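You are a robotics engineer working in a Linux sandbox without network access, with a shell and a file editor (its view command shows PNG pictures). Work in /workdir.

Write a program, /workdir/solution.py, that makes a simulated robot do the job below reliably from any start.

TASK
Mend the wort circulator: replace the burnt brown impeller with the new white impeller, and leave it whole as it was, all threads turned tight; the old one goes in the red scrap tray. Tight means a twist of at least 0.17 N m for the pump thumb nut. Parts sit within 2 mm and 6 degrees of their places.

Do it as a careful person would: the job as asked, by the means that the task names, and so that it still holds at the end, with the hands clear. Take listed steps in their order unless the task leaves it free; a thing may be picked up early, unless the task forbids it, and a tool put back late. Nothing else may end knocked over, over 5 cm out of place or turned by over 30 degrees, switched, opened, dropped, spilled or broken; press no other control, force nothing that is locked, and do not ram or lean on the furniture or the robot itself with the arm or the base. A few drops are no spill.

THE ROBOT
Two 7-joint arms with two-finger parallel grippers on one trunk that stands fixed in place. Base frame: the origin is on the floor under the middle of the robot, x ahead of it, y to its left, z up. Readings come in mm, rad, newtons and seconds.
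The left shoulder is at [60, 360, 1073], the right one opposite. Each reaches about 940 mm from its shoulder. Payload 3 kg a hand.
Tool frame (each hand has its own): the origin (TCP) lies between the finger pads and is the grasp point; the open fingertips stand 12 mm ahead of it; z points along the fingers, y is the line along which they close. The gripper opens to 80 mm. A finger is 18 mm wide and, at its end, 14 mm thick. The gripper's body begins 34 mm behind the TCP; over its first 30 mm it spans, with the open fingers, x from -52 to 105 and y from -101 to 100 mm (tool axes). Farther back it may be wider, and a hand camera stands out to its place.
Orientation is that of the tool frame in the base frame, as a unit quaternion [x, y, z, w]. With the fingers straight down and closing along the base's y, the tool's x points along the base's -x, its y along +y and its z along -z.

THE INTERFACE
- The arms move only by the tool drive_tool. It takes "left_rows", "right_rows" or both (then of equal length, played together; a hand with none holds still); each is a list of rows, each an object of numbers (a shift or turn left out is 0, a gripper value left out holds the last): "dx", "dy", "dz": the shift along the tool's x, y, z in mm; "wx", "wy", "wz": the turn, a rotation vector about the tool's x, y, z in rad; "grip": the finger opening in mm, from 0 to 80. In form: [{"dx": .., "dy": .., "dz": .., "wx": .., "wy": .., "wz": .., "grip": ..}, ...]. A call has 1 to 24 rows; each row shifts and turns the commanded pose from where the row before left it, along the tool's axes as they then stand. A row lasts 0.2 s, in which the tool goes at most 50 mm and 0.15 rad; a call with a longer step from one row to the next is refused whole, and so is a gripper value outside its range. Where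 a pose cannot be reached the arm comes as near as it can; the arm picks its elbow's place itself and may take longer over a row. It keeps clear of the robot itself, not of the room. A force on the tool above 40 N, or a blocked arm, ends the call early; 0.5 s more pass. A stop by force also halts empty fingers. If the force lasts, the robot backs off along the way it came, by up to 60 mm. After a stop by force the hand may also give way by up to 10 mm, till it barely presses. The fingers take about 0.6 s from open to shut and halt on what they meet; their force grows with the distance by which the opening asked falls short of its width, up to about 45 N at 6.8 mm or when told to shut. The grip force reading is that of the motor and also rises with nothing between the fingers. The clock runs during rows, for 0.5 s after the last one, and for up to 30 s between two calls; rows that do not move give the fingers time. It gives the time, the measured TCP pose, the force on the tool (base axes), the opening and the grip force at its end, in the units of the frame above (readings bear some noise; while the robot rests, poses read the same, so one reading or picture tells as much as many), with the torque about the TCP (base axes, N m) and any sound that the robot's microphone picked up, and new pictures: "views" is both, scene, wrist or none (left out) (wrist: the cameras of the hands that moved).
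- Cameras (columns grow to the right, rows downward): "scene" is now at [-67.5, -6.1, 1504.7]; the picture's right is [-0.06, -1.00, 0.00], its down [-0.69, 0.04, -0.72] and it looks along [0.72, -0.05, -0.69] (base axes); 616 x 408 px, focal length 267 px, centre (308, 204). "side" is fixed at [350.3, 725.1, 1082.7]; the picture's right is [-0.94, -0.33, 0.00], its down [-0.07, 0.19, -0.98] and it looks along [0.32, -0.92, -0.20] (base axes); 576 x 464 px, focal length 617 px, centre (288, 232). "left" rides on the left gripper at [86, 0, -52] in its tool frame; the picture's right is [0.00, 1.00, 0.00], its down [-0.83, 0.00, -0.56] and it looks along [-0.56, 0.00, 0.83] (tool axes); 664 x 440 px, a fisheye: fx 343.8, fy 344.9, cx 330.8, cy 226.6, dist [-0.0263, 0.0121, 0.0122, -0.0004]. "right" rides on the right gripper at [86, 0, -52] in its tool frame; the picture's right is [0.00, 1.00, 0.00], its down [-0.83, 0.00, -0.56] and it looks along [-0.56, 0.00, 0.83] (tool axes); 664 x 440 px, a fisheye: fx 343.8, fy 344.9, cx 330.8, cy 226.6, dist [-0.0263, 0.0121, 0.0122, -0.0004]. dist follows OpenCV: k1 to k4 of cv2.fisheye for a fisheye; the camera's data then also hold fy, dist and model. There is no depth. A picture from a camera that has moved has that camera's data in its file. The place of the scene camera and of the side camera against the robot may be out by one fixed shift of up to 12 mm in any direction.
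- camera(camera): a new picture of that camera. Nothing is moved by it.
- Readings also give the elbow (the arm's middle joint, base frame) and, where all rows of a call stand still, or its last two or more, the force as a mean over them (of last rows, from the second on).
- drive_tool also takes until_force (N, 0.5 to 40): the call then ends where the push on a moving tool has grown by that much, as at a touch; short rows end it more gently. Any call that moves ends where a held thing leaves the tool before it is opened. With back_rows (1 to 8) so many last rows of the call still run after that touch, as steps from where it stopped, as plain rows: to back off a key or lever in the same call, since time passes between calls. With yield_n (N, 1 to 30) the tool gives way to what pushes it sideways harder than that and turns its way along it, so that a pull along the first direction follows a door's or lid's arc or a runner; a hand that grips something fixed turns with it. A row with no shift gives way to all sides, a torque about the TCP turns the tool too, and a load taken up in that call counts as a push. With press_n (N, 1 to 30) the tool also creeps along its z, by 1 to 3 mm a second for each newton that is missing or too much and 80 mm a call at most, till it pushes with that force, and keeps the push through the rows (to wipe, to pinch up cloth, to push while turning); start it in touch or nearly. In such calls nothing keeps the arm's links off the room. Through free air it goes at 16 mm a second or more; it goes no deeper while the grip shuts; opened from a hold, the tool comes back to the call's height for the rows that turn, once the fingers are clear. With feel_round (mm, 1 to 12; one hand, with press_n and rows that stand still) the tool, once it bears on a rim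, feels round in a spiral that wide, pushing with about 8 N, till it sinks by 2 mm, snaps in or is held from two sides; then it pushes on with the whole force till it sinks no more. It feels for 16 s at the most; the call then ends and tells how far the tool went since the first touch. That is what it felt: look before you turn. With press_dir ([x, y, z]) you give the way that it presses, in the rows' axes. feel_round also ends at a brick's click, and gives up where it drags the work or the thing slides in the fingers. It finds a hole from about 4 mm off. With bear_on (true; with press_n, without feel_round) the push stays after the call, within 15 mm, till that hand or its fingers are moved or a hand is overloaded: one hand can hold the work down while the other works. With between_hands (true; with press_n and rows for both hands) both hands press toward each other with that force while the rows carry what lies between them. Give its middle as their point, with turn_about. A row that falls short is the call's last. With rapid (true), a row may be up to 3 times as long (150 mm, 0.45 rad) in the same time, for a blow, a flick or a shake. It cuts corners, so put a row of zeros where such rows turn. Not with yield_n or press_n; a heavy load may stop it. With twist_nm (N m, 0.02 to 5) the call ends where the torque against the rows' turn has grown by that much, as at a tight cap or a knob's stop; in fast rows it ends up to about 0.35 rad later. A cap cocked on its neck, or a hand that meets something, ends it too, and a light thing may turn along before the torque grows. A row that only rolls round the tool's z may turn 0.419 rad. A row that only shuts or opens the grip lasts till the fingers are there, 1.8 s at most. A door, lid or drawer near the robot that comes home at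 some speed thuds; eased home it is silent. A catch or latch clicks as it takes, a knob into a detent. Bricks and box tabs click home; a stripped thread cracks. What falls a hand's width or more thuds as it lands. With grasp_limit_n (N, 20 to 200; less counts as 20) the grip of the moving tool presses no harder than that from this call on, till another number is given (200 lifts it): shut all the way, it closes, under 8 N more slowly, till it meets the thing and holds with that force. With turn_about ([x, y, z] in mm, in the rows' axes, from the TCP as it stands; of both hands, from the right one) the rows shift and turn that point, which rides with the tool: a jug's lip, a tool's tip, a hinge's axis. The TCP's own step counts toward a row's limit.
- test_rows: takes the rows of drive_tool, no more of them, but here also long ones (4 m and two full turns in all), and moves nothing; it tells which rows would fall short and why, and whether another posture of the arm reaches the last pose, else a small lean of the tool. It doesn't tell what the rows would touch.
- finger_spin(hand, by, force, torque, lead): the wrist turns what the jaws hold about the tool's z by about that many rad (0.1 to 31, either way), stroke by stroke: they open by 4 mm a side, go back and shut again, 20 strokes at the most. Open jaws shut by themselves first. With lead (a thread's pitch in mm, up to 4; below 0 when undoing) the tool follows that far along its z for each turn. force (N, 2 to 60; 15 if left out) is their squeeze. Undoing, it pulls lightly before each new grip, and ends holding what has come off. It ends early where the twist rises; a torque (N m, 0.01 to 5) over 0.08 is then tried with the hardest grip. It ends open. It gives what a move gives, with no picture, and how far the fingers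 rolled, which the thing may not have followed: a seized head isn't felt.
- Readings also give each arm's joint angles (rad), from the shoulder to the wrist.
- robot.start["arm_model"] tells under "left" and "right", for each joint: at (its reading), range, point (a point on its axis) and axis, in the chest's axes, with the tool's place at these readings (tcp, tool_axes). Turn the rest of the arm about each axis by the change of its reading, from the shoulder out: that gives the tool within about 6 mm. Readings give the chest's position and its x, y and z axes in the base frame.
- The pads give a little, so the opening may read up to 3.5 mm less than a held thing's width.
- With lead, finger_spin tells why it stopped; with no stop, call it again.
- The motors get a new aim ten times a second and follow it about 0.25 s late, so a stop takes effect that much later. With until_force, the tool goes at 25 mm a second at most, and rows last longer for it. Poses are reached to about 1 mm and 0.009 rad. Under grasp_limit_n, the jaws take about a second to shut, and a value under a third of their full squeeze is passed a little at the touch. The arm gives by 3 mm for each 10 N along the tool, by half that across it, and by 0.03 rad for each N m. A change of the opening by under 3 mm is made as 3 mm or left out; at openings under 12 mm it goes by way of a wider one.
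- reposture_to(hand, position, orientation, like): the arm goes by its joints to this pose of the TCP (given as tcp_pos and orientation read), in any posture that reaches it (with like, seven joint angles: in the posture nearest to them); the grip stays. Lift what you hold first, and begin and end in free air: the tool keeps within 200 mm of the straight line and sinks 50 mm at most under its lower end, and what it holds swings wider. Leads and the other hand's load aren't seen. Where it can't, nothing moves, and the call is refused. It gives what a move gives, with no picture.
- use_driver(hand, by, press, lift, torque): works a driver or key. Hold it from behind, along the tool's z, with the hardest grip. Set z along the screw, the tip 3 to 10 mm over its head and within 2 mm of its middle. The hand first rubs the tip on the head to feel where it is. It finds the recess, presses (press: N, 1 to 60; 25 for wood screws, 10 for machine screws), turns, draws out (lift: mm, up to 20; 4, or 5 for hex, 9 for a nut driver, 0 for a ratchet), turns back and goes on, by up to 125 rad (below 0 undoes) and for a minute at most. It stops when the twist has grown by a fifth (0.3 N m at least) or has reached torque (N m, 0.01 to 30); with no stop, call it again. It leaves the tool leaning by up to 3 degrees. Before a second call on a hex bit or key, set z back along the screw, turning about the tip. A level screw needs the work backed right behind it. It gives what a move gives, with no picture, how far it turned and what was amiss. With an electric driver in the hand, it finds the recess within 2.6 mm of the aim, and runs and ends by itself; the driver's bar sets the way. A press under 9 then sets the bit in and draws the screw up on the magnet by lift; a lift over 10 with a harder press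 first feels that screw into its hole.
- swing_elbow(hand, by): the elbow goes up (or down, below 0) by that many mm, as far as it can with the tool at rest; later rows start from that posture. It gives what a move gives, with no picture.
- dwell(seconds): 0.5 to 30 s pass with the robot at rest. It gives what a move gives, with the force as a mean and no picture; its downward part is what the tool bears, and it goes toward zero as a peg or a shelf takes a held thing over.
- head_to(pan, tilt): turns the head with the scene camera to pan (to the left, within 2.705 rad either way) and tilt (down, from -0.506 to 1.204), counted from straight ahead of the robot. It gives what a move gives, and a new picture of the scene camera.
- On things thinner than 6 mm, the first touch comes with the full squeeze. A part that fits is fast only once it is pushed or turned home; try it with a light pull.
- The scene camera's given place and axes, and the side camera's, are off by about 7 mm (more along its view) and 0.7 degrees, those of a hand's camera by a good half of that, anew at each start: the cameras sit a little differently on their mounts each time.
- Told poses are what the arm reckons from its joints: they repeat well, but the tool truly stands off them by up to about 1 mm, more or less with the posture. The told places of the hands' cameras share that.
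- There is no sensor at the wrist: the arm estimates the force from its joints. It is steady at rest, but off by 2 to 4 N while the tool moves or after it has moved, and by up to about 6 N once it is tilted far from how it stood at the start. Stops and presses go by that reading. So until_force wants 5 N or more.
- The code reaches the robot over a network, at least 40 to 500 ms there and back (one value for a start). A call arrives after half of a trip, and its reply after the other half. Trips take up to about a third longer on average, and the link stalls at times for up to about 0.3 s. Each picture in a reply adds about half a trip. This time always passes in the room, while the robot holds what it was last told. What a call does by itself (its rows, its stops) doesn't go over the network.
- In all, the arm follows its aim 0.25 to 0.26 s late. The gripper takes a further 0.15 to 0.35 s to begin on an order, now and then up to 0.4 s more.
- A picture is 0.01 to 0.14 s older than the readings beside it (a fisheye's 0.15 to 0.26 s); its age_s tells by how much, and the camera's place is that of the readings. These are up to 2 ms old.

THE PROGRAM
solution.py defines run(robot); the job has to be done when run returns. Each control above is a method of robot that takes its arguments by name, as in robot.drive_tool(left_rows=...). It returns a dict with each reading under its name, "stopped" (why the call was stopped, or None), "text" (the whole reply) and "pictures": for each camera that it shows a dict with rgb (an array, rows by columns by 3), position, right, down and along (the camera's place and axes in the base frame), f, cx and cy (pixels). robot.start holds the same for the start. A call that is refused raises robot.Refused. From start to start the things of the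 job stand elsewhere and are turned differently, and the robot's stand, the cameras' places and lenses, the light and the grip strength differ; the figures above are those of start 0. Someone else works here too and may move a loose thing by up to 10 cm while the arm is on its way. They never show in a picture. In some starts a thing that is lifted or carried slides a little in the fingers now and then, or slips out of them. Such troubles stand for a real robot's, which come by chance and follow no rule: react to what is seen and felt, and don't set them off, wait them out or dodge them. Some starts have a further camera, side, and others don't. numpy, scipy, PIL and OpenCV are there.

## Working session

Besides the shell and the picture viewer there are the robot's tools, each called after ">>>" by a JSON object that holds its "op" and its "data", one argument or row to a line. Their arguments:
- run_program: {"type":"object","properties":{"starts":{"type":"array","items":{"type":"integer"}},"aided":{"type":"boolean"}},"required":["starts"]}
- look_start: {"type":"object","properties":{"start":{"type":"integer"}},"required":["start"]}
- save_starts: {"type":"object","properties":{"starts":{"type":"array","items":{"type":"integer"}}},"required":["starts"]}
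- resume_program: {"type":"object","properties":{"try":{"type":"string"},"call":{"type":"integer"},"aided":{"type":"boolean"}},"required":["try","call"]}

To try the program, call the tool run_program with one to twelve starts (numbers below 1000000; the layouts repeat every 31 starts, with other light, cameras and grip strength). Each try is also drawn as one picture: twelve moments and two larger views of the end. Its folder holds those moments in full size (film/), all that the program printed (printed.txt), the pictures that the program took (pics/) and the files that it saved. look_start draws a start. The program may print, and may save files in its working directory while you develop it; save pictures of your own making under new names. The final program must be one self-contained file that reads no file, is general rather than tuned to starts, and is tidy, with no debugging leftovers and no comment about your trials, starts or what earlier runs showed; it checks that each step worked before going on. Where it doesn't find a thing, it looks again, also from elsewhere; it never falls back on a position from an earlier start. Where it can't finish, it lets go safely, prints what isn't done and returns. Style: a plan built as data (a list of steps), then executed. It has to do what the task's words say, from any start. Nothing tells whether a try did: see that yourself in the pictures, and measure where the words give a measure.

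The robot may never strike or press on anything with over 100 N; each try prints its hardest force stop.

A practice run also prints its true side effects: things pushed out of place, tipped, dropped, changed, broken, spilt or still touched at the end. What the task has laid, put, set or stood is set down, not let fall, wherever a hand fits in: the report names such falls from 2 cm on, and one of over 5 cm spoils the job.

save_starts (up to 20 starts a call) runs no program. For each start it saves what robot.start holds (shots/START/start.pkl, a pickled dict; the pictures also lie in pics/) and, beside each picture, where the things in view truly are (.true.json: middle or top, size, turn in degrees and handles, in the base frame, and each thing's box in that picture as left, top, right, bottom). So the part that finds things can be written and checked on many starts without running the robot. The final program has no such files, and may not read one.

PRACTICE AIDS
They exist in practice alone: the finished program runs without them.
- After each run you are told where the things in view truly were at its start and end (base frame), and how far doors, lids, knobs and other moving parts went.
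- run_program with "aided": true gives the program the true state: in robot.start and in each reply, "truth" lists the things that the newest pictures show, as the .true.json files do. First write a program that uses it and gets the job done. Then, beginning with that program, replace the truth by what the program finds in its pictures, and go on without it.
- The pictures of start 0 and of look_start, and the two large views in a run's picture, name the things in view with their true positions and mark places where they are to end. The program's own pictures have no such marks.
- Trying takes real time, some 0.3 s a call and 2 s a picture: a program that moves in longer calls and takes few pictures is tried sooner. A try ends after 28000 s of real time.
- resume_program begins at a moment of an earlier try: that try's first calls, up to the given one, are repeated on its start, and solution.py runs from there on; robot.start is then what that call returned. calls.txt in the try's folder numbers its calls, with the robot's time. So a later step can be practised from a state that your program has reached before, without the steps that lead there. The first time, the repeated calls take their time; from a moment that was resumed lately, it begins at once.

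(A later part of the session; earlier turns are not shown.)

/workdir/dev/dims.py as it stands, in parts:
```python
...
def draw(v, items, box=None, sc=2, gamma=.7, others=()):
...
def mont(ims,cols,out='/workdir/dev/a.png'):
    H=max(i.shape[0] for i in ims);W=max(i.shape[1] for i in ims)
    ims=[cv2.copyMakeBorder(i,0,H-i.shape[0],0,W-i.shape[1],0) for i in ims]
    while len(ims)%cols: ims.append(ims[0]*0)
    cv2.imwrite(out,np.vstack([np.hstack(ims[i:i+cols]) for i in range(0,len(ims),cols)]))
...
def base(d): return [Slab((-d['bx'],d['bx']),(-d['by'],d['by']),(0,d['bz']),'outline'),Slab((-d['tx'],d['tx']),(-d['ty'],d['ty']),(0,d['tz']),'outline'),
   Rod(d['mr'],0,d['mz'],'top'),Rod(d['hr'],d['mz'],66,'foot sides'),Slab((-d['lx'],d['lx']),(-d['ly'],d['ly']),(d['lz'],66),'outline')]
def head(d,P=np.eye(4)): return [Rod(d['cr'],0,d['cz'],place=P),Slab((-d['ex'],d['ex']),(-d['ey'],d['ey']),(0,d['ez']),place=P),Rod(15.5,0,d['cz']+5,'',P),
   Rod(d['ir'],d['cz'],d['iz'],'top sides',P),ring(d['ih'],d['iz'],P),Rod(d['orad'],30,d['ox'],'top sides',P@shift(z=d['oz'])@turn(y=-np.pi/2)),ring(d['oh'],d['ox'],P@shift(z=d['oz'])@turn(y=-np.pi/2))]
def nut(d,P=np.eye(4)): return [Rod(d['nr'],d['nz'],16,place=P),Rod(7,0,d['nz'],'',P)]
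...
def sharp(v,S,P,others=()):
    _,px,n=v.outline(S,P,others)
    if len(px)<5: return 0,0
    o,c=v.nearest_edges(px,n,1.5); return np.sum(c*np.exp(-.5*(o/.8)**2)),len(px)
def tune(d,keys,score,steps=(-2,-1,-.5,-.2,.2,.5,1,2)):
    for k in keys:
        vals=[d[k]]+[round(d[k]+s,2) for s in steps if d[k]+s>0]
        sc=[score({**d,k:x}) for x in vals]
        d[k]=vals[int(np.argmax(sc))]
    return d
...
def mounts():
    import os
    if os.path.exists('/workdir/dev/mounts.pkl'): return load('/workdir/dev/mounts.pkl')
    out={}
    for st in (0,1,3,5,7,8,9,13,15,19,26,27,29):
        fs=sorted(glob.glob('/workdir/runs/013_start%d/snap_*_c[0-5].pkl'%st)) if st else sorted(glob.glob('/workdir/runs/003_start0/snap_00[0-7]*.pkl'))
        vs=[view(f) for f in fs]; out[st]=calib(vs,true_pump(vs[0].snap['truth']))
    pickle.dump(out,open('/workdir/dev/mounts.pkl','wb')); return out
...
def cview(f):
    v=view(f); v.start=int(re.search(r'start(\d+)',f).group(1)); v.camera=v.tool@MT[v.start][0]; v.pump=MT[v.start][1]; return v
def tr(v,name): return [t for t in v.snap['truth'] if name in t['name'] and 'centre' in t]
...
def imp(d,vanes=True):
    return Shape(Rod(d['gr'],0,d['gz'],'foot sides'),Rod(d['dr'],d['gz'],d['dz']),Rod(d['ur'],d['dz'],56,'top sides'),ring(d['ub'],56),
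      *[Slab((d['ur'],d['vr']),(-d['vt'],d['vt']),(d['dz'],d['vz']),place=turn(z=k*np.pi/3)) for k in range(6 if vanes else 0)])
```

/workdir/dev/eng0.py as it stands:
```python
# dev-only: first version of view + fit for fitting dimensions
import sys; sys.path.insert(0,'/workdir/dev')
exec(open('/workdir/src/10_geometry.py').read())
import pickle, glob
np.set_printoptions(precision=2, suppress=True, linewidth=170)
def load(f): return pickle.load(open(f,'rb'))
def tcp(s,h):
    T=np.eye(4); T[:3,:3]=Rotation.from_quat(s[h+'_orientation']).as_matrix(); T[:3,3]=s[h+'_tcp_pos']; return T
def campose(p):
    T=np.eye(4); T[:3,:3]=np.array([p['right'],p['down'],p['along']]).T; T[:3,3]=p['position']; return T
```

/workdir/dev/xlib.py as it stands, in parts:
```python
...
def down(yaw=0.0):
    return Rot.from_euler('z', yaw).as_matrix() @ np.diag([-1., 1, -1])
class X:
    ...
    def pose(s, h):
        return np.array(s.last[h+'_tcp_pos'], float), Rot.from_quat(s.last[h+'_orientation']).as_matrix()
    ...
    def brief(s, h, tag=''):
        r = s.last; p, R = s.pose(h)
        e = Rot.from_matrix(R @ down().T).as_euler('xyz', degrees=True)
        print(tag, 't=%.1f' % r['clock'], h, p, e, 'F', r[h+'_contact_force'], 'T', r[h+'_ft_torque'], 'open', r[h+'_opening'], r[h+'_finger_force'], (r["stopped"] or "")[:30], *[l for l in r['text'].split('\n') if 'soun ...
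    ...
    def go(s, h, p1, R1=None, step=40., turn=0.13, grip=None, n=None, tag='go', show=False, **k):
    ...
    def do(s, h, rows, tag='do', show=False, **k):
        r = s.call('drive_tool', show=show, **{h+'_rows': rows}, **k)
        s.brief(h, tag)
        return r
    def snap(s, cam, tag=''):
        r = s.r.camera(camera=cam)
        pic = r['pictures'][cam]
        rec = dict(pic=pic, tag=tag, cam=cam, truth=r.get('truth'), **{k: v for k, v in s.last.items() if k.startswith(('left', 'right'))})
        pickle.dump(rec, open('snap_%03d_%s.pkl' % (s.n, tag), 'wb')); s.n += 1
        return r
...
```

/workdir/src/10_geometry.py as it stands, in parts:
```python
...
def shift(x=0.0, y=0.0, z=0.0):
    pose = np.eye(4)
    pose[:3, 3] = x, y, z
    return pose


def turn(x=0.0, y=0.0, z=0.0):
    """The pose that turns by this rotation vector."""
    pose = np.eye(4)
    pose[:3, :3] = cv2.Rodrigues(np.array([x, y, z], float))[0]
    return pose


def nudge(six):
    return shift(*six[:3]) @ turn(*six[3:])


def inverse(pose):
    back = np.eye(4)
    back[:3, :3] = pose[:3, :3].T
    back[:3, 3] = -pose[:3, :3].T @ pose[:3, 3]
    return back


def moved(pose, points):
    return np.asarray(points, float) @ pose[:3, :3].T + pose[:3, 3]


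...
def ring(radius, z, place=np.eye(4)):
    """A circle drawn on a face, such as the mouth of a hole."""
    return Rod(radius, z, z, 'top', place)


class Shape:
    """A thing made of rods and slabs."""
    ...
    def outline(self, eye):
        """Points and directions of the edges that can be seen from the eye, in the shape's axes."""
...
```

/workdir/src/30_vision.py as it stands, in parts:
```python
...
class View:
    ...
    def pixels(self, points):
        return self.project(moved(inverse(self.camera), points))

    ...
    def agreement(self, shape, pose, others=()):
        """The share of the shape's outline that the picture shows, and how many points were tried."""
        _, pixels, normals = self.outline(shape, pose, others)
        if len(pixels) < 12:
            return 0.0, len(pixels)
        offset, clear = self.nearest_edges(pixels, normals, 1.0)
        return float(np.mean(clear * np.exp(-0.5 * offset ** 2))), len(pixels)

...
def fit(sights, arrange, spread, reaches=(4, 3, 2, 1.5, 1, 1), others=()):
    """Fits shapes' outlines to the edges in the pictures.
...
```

View /workdir/dev/a.png

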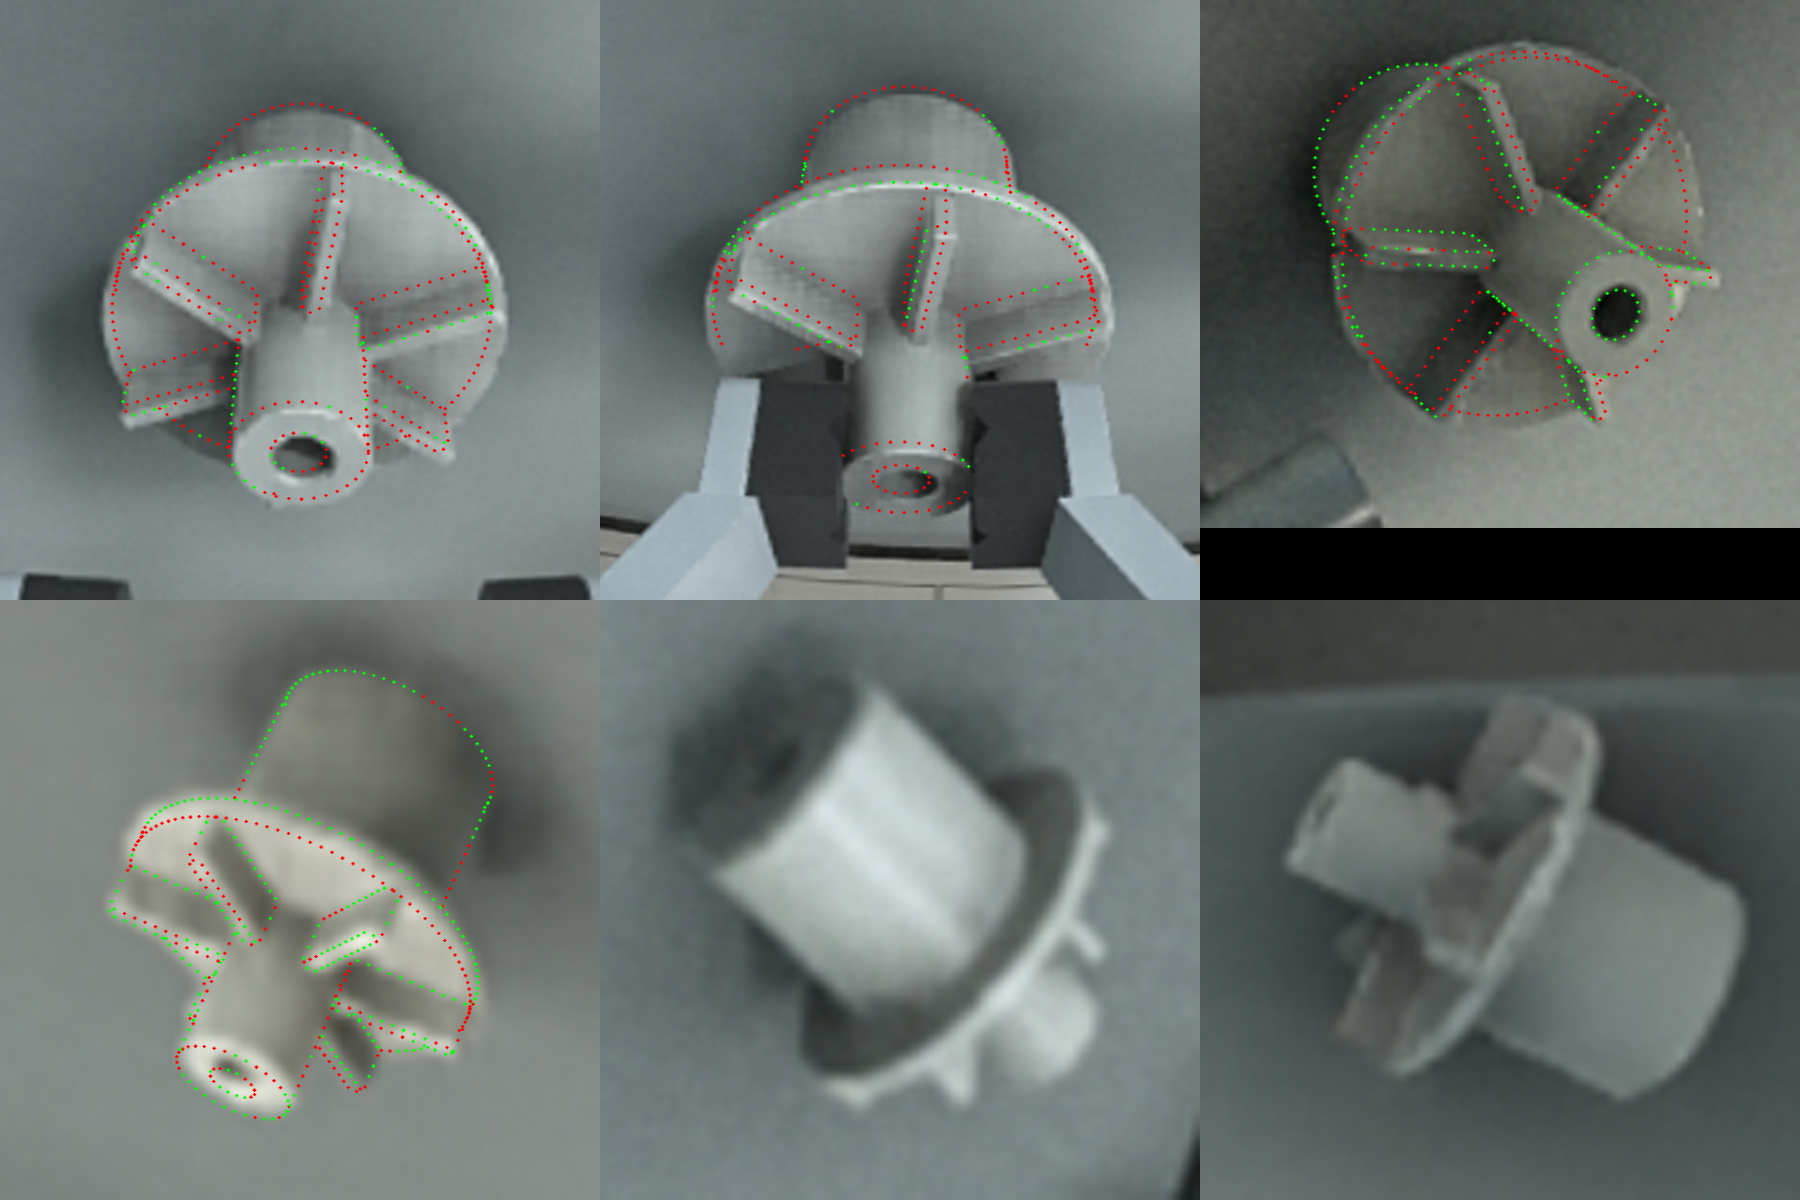

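```bash
cd /workdir && cat > dev/fit3.py <<'E'
exec(open('/workdir/dev/dims.py').read())
d=dict(D); d.update(dr=26,gz=30,dz=32,vz=41,vr=25.5,vt=.9)
vs=[cview(f) for f in sorted(glob.glob('runs/013_start*/snap_01[01]_w.pkl')+glob.glob('runs/013_start*/snap_012_wh.pkl')+glob.glob('runs/013_start[37]/snap_*_c[23].pkl'))]
vs=[v for v in vs if v.snap['cam']=='right' and tr(v,'white')]
Ps=[]
for v in vs:
    t=tr(v,'white')[0]; Ps.append(shift(*t['centre'])@turn(z=np.radians(t['yaw']))@shift(z=-28))
keep=[i for i,v in enumerate(vs) if v.agreement(imp(d),Ps[i])[1]>150]; vs=[vs[i] for i in keep]; Ps=[Ps[i] for i in keep]
P0=list(Ps)
for rnd in range(4):
    S=imp(d)
    for i,v in enumerate(vs):
        P=Ps[i]; x=fit([(v,S)],lambda x:[(v.camera,P@shift(x[0],x[1])@turn(z=x[2]))],[2,2,.05],(3,2,1.5,1)); Ps[i]=P@shift(x[0],x[1])@turn(z=x[2])
    def score(d):
        S=imp(d); r=np.array([sharp(v,S,P) for v,P in zip(vs,Ps)]).sum(0); return r[0]-.4*r[1]
    print(rnd,len(vs),score(d),np.mean([v.agreement(S,P)[0] for v,P in zip(vs,Ps)]),flush=True)
    ks='gr gz dr dz vz vr vt ur ub'.split()
    d=tune(d,ks,score,(-1,-.5,.5,1) if rnd<2 else (-.5,-.2,.2,.5)); print({k:d[k] for k in ks},flush=True)
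print(np.array([(P[:2,3]-Q[:2,3]) for P,Q in zip(Ps,P0)]).T)
print(np.array([[v.agreement(imp(d),P)[0],v.agreement(imp(d,False),P)[0]] for v,P in zip(vs,Ps)]).T)
ims=[]
for i in range(0,len(vs),3):
    v,P=vs[i],Ps[i]; m=moved(P,[0,0,28]); c=v.pixels(m).astype(int); r=int(14000/np.linalg.norm(v.camera[:3,3]-m))
    ims.append(draw(v,[(imp(d),P)],(max(c[0]-r,0),max(c[1]-r,0),c[0]+r,c[1]+r),230/r,1))
mont(ims[:8],4)
E
cat > dev/fit4.py <<'E'
exec(open('/workdir/dev/dims.py').read())
d=dict(D); d.update(sr=3,sz=90,ro=32.5,ri=30,wr=17.5,shr=2.8,shz=66,ehole=3.6,nh=3.2,rz=66.2)
def opened(d,well=True): return Shape(*base(d)[:3],Rod(d['hr'],d['mz'],66),base(d)[4],ring(d['ro'],d['rz']),ring(d['ri'],d['rz']),*[Rod(d['sr'],66,d['sz'],'top sides',shift(y=y)) for y in(-52,52)],*([ring(d['wr'],66),Rod(d['shr'],66-.5,d['shz'],'top')] if well else []))
vs=[cview(f) for f in sorted(glob.glob('runs/009_start0/*_empty.pkl')+glob.glob('runs/008_start0/snap_01[234]_old.pkl')+glob.glob('runs/009_start0/snap_000*.pkl'))]
vs=[v for v in vs if v.snap['cam']=='right']
P=vs[0].pump
for rnd in range(3):
    for v in vs:
        c0=v.camera; x=fit([(v,opened(d,'empty' in v.name))],lambda x:[(c0@nudge(x),P)],[.5,.5,.5,.002,.002,.002],(2,1.5,1,1)); v.camera=c0@nudge(x); print(x[:3],end='')
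    def score(d):
        r=np.array([sharp(v,opened(d,'empty' in v.name),P) for v in vs]).sum(0); return r[0]-.4*r[1]
    ks='sr sz ro ri wr shr shz rz'.split()
    d=tune(d,ks,score,(-2,-1,-.5,.5,1,2) if rnd<1 else (-.5,-.2,.2,.5)); print({k:d[k] for k in ks},flush=True)
ims=[draw(v,[(opened(d,'empty' in v.name),P)],(170,70,510,410),1.8) for v in vs[1::2]]
# head held / on table, nut held
def headS(d): return Shape(*head(d),*[ring(d['ehole'],d['ez'],shift(y=y)) for y in (-52,52)])
def nutS(d): return Shape(*nut(d),ring(d['nh'],16))
for files,mk,ks in ((glob.glob('runs/008_start0/snap_00[6-9]_headheld.pkl')+glob.glob('runs/0[01][08]_start0/*headtab.pkl'),headS,'ehole ih ir ez cz orad oz ox'),(['runs/007_start0/snap_000_stud.pkl','runs/007_start0/snap_001_nuthold.pkl','runs/007_start0/snap_002_nuttab.pkl','runs/010_start0/snap_004_nutheld.pkl'],nutS,'nh nr nz')):
    vs=[cview(f) for f in files]; vs=[v for v in vs if v.snap['cam']=='right']; Ps=[]
    for v in vs:
        if mk is headS:
            t=tr(v,'head')[0]; Ps.append(shift(*t['centre'])@turn(z=np.radians(t['yaw']+90))@shift(14,0,-26))
        else:
            t=min(tr(v,'nut'),key=lambda t:np.linalg.norm(t['centre']-v.tool[:3,3])); Ps.append(shift(*t['centre'])@shift(z=-8))
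    for rnd in range(2):
        for i,v in enumerate(vs):
            P=Ps[i]; x=fit([(v,mk(d))],lambda x:[(v.camera,P@nudge(x))],[1,1,1,.01,.01,.02],(3,2,1.5,1)); Ps[i]=P@nudge(x)
            print(v.name[-22:],x[:3],np.degrees(x[3:]),(inverse(v.tool)@Ps[i])[:3,3],v.agreement(mk(d),Ps[i]))
        def score(d):
            r=np.array([sharp(v,mk(d),P) for v,P in zip(vs,Ps)]).sum(0); return r[0]-.4*r[1]
        d=tune(d,ks.split(),score,(-.6,-.4,-.2,.2,.4,.6)); print({k:d[k] for k in ks.split()})
    ims+=[draw(vs[i],[(mk(d),Ps[i])],(170,100,510,440),1.8) for i in (0,)] if mk is headS else [draw(vs[0],[(mk(d),Ps[0])],(260,270,430,440),3.6)]
v=vs[2]; ims.append(draw(v,[],(162,100,502,440),1.8))
a=ims[-1]; e=v.fingers.outline(moved(inverse(v.tool),v.camera[:3,3]))
for u,w in (v.pixels(moved(v.tool,e[:,:3]))-[162,100])*1.8: cv2.circle(a,(int(u),int(w)),1,(0,255,255),-1)
mont(ims,3,'/workdir/dev/b.png')
E
(python3 dev/fit3.py > /tmp/f3.txt 2>&1 &) ; python3 dev/fit4.py; sleep 45; cat /tmp/f3.txt
```

```text
[0.37 0.11 0.79][-0.44 -0.11  0.58][0.71 0.3  0.04][-0.05 -0.25 -0.25][ 0.37  0.8  -0.02][-0.41  0.05  0.09][ 0.25  0.25 -0.16]{'sr': 3, 'sz': 91, 'ro': 33.0, 'ri': 30, 'wr': 16.5, 'shr': 3.3, 'shz': 68, 'rz': 66.2}
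[ 0.05 -0.35 -0.36][-0.02 -0.35 -0.36][ 0.09 -0.3  -0.37][-0.04 -0.4  -0.08][-0.06 -0.28 -0.39][ 0.07 -0.43 -0.33][ 0.   -0.5  -0.32]{'sr': 3, 'sz': 91, 'ro': 32.8, 'ri': 30.2, 'wr': 16.5, 'shr': 3.1, 'shz': 68.5, 'rz': 66.4}
[ 0.02 -0.03 -0.02][ 0.02 -0.06 -0.07][0.07 0.07 0.02][0.03 0.1  0.04][-0.03 -0.02 -0.09][ 0.04 -0.1  -0.09][ 0.01  0.   -0.06]{'sr': 3, 'sz': 91, 'ro': 32.8, 'ri': 30.2, 'wr': 16.7, 'shr': 3.1, 'shz': 68.7, 'rz': 66.4}
0 28 824.337821068094 0.5270495626621099
{'gr': 16, 'gz': 30, 'dr': 26.5, 'dz': 33, 'vz': 41, 'vr': 25.5, 'vt': 0.9, 'ur': 8, 'ub': 3.2}
1 28 1468.804919628631 0.58311883272462
{'gr': 16, 'gz': 31, 'dr': 27.0, 'dz': 33.5, 'vz': 41, 'vr': 25.5, 'vt': 0.9, 'ur': 8, 'ub': 3.7}
2 28 1806.5744569334684 0.6089046212262931
{'gr': 16.2, 'gz': 31.5, 'dr': 26.8, 'dz': 33.3, 'vz': 40.8, 'vr': 25.7, 'vt': 1.1, 'ur': 8, 'ub': 3.5}
3 28 2326.5524527896923 0.6409123791153026
{'gr': 16.0, 'gz': 31.5, 'dr': 26.8, 'dz': 33.5, 'vz': 40.6, 'vr': 25.5, 'vt': 1.1, 'ur': 8, 'ub': 3.5}
[[ 0.87  1.22  1.33 -0.49  0.74  0.88  1.51  0.05  0.63  0.69  0.54  0.48  0.98  0.2  -0.06  0.3  -0.3  -0.46 -0.39 -0.27 -0.07  0.48  0.54  1.41  1.7  -0.82 -0.52
   0.13]
 [ 1.02  0.5   0.83  0.66 -0.19  0.39  5.08  0.3   0.45 -0.44  1.49  0.15 -0.26  1.36  0.32  0.25  0.45 -0.1   0.31  0.42  0.37  0.    1.64  1.4   0.81  0.11  0.14
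  -0.07]]
[[0.76 0.68 0.61 0.72 0.66 0.61 0.65 0.69 0.58 0.59 0.73 0.68 0.65 0.6  0.72 0.65 0.69 0.63 0.61 0.69 0.64 0.57 0.71 0.66 0.54 0.67 0.62 0.65]
 [0.78 0.72 0.72 0.77 0.66 0.65 0.57 0.71 0.61 0.57 0.81 0.74 0.68 0.6  0.77 0.63 0.68 0.66 0.64 0.73 0.68 0.63 0.76 0.66 0.57 0.78 0.66 0.7 ]]Traceback (most recent call last):
  File "/workdir/dev/fit4.py", line 19, in <module>
    vs=[cview(f) for f in files]; vs=[v for v in vs if v.snap['cam']=='right']; Ps=[]
        ~~~~~^^^
  File "<string>", line 66, in cview
  File "<string>", line 10, in view
  File "<string>", line 8, in tcp
KeyError: 'side_orientation'
```

View /workdir/dev/b.png

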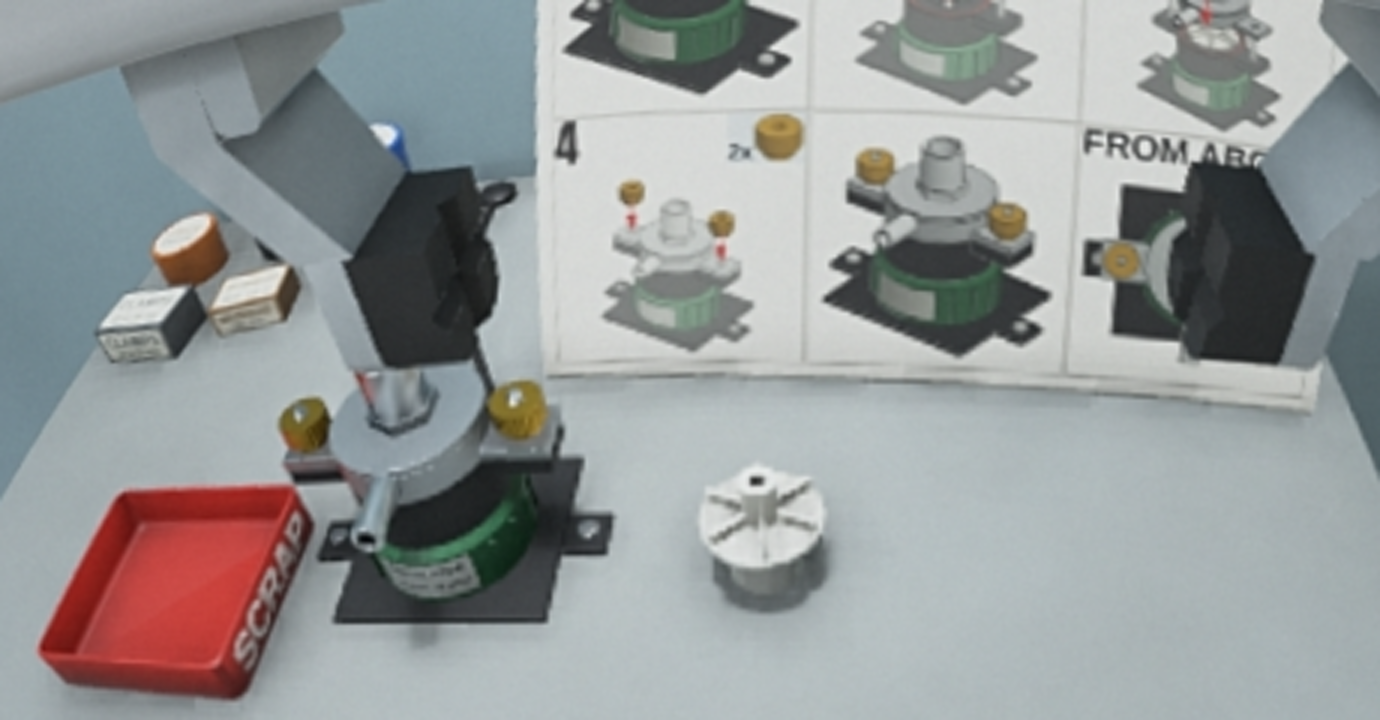

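```bash
cd /workdir && sed -i "s/vs=\[cview(f) for f in files\]/vs=[cview(f) for f in files if load(f)['cam']=='right']/" dev/fit4.py && cp dev/a.png dev/c.png && python3 dev/fit4.py | tail -22; grep -l "test_rows" runs/*/solution.py dev/e*.py; grep -h -i "test_rows" -A3 runs/*/printed.txt | cut -c1-400 | head -20
```

```text
/snap_008_headheld.pkl [ 0.39  0.31 -0.03] [-0.07 -0.38 -0.38] [-0.86  0.24 42.43] (0.6842950288973902, 562)
/snap_006_headheld.pkl [-0.02 -0.1  -0.43] [-0.03  0.02 -0.33] [-0.56  0.21 42.52] (0.7036191499761988, 563)
/snap_007_headheld.pkl [ 0.11  0.3  -0.21] [-0.07  0.21 -0.28] [-0.49  0.22 42.61] (0.7269429683445516, 562)
0/snap_011_headtab.pkl [ 0.17  0.64 -1.34] [-0.05  0.37 -0.46] [-1.49 -0.02 91.54] (0.7282972276510752, 602)
0/snap_001_headtab.pkl [-0.26  0.69  0.29] [-0.1   0.39 -0.26] [-0.38  0.53 75.11] (0.7382792472331057, 606)
{'ehole': 3.8, 'ih': 9.7, 'ir': 13.5, 'ez': 5.8, 'cz': 18.8, 'orad': 7, 'oz': 10.7, 'ox': 63.5}
/snap_008_headheld.pkl [-0.24  0.   -0.03] [-0.04  0.33  0.05] [-0.62  0.24 42.46] (0.760233200395989, 541)
/snap_006_headheld.pkl [-0.06 -0.01  0.1 ] [-0.04  0.02  0.  ] [-0.51  0.2  42.42] (0.7773564783510554, 545)
/snap_007_headheld.pkl [0.03 0.01 0.13] [-0.01 -0.09  0.  ] [-0.51  0.23 42.48] (0.7954933265670852, 541)
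0/snap_011_headtab.pkl [0.01 0.01 0.11] [-0.02 -0.25  0.11] [-1.5  -0.01 91.43] (0.719416111668283, 605)
0/snap_001_headtab.pkl [ 0.12 -0.    0.06] [ 0.03 -0.41  0.04] [-0.5   0.53 75.05] (0.7356548282098414, 604)
{'ehole': 3.8, 'ih': 9.7, 'ir': 13.5, 'ez': 5.6, 'cz': 18.8, 'orad': 7, 'oz': 10.7, 'ox': 63.5}
art0/snap_000_stud.pkl [ 0.35  0.7  -0.15] [-0.47  0.23  0.  ] [-0.53  0.12 15.85] (0.7884544839894609, 79)
0/snap_001_nuthold.pkl [ 0.64  0.13 -0.27] [0.12 0.21 0.  ] [-0.18  0.1  15.67] (0.8555585317870227, 76)
t0/snap_002_nuttab.pkl [-0.37 -0.19 -1.11] [ 0.13  0.49 -0.  ] [-1.65 -1.09 45.61] (0.8700434067164479, 104)
0/snap_004_nutheld.pkl [-1.18  1.18  0.01] [-0.25 -0.29  0.  ] [-0.11  0.14 16.89] (0.7851609905321315, 80)
{'nh': 3.2, 'nr': 11.6, 'nz': 5}
art0/snap_000_stud.pkl [ 0.03  0.13 -0.11] [-0.11  0.05 -0.  ] [-0.66  0.14 15.96] (0.7902928671322401, 79)
0/snap_001_nuthold.pkl [ 0.12  0.04 -0.09] [ 0.09  0.01 -0.  ] [-0.3   0.14 15.76] (0.8514505997559964, 77)
t0/snap_002_nuttab.pkl [-0.04  0.01 -0.04] [ 0.08  0.27 -0.  ] [-1.61 -1.08 45.65] (0.8746004667262961, 104)
0/snap_004_nutheld.pkl [-0.11  0.2  -0.17] [-0.01 -0.05 -0.  ] [-0.34  0.15 17.06] (0.784467738422428, 80)
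{'nh': 3.2, 'nr': 11.6, 'nz': 5}
```

View /workdir/dev/b.png

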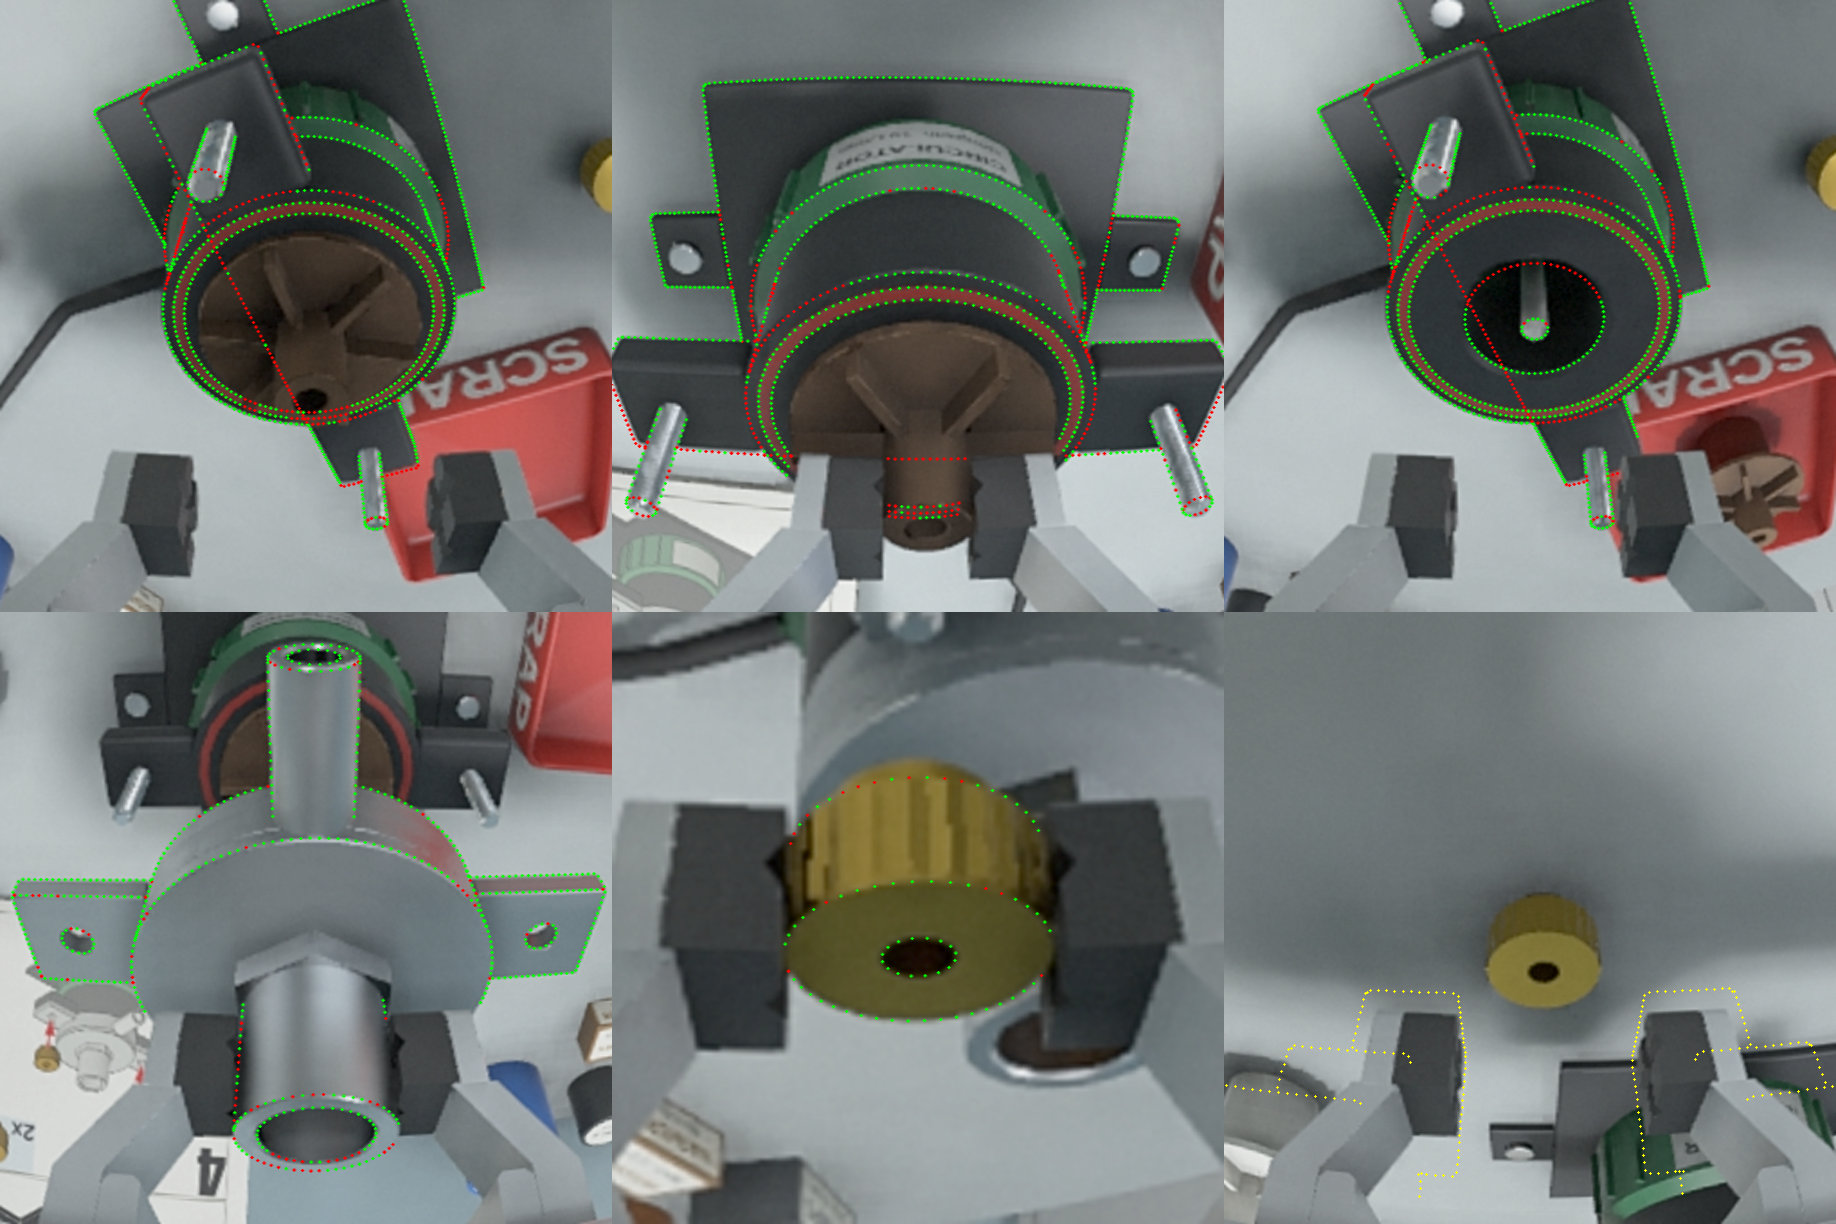

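```bash
cd /workdir
sed -n 205,222p runs/010_start0/calls.txt | cut -c1-200
cat > dev/e11.py <<'E'
def run(robot):
    import sys
    real=sys.stdout; sys.stdout=open('log.txt','w')
    x = X(robot); h='right'
    p0,R0 = x.pose(h); x.brief(h,'start'); x.tr('nut',p0)
    R=down(np.pi/2); top=p0[2]
    c=np.array([695,-52.])
    r=robot.test_rows(right_rows=[{'dz':-50},{'dy':-400},{'dy':400}]); print({k:v for k,v in r.items() if k!='truth'})
    r=robot.test_rows(right_rows=[{'dz':-50},{'dy':400},{'dy':-400}]); print({k:v for k,v in r.items() if k!='truth'})
    r=robot.test_rows(right_rows=[{'dz':-50},{'wz':.5}]); print({k:v for k,v in r.items() if k!='truth'})
    x.go(h,[*p0[:2],top+22],step=8); x.go(h,[*c,top+22],R,tag='redo')
    print('repeat, no feedback')
    for k in range(6):
        x.do(h,[{'dz':-3}],'up'); x.do(h,[{'dz':3}],'dn')
    print('repeat, feedback')
    for k in range(8):
        p,Rm=x.pose(h); d=Rm.T@(np.array([*c,top+22+(3 if k%2==0 else 0)])-p); w=Rot.from_matrix(Rm.T@R).as_rotvec()
        x.do(h,[dict(zip(('dx','dy','dz','wx','wy','wz'),map(float,(*d,*w))))],'fb')
    x.cmd[h]=x.pose(h)
    for off in ((0,0),(.8,0),(0,1.3),(-1.5,0),(1.5,-1.5),(0,-3)):
        x.go(h,[*(c+off),top+18],R,tag='redo'); x.tr('nut',p0)
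        x.go(h,[*(c+off),top-1],step=2,until_force=6,tag='touch%s'%(off,)); x.tr('nut',p0)
        if x.pose(h)[0][2]>top+5:
            r=x.do(h,[{},{}],'feel',press_n=10,feel_round=4); print(r['text'][:700]); print(r['stopped']); x.tr('nut',p0)
            x.snap(h,'felt')
        x.cmd[h]=x.pose(h)
        x.go(h,[*x.pose(h)[0][:2],top+22],step=8,tag='redo')
    x.go(h,[*c,top+60],R)
    x.go(h,[600,-150,900],down(0)); x.go(h,[600,-130,790]); x.go(h,[600,-130,755],step=3,until_force=6); x.tr('nut',np.array([600,-130]))
    x.do(h,[{'grip':40}]); x.go(h,[600,-130,900])
    # lean limits: tool yaw 0, at a free spot
    for pitch in (-20,-30,-45,45,60,75):
        Rl=down(0)@Rot.from_euler('y',np.radians(pitch)).as_matrix()
        print('pitch',pitch,'camera up' if (Rl@[1,0,0])[2]>0 else 'camera down')
        if (Rl@[1,0,0])[2]>0: Rl=down(np.pi*.5)@Rot.from_euler('y',np.radians(pitch)).as_matrix(); q=[600,-400]
        else: Rl=down(np.pi*.5)@Rot.from_euler('y',np.radians(pitch)).as_matrix(); q=[600,-260]
        x.go(h,[*q,900],Rl); x.go(h,[*q,835]); x.go(h,[*q,745],step=4,n=24,until_force=8,tag='LEAN'); x.snap('side','lean'); x.go(h,[*q,900])
    sys.stdout=real
E
cat dev/xlib.py dev/e11.py > solution.py
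```

```text
205 482.4 s drive_tool
206 484.1 s drive_tool
207 484.9 s drive_tool
208 486.5 s drive_tool
209 487.3 s drive_tool
210 490.1 s drive_tool
211 491.7 s drive_tool
212 493.3 s drive_tool
213 494.9 s drive_tool
214 495.6 s drive_tool
215 497.2 s drive_tool
216 498.1 s drive_tool
217 500.6 s drive_tool
218 500.8 s camera
```

>>> {"op": "resume_program", "data": {
  "try": "010_start0",
  "call": 218,
  "aided": true
}}

```text
start 0: the program ran to its end; ended at 627 s after 89 calls; force stops 0; side effects: none; picture: runs/014_start0/film.png
truly, at the start (base frame, mm): white impeller middle [676.0, -152.0, 773.0], turned 129.0 degrees; steel pump head middle [681.0, 0.0, 837.0], turned -90.0 degrees; pump thumb nut middle [695.0, 52.0, 825.0], turned -90.0 degrees; pump thumb nut middle [695.0, -52.0, 825.0], turned -90.0 degrees; red scrap tray top [658.0, 152.0, 749.0], turned -3.0 degrees; red scrap tray middle [658.0, 152.0, 760.0], turned -3.0 degrees
truly, at the end (base frame, mm): steel pump head middle [681.0, 0.0, 837.0], turned -90.0 degrees; pump thumb nut middle [591.0, 20.0, 753.0], turned 14.0 degrees; pump thumb nut middle [601.0, -130.0, 753.0], turned -108.0 degrees; burnt brown impeller middle [650.0, 143.0, 777.0], turned -90.0 degrees; red scrap tray top [658.0, 152.0, 749.0], turned -3.0 degrees; leaflet middle [893.0, -235.0, 878.0], turned -93.0 degrees
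```

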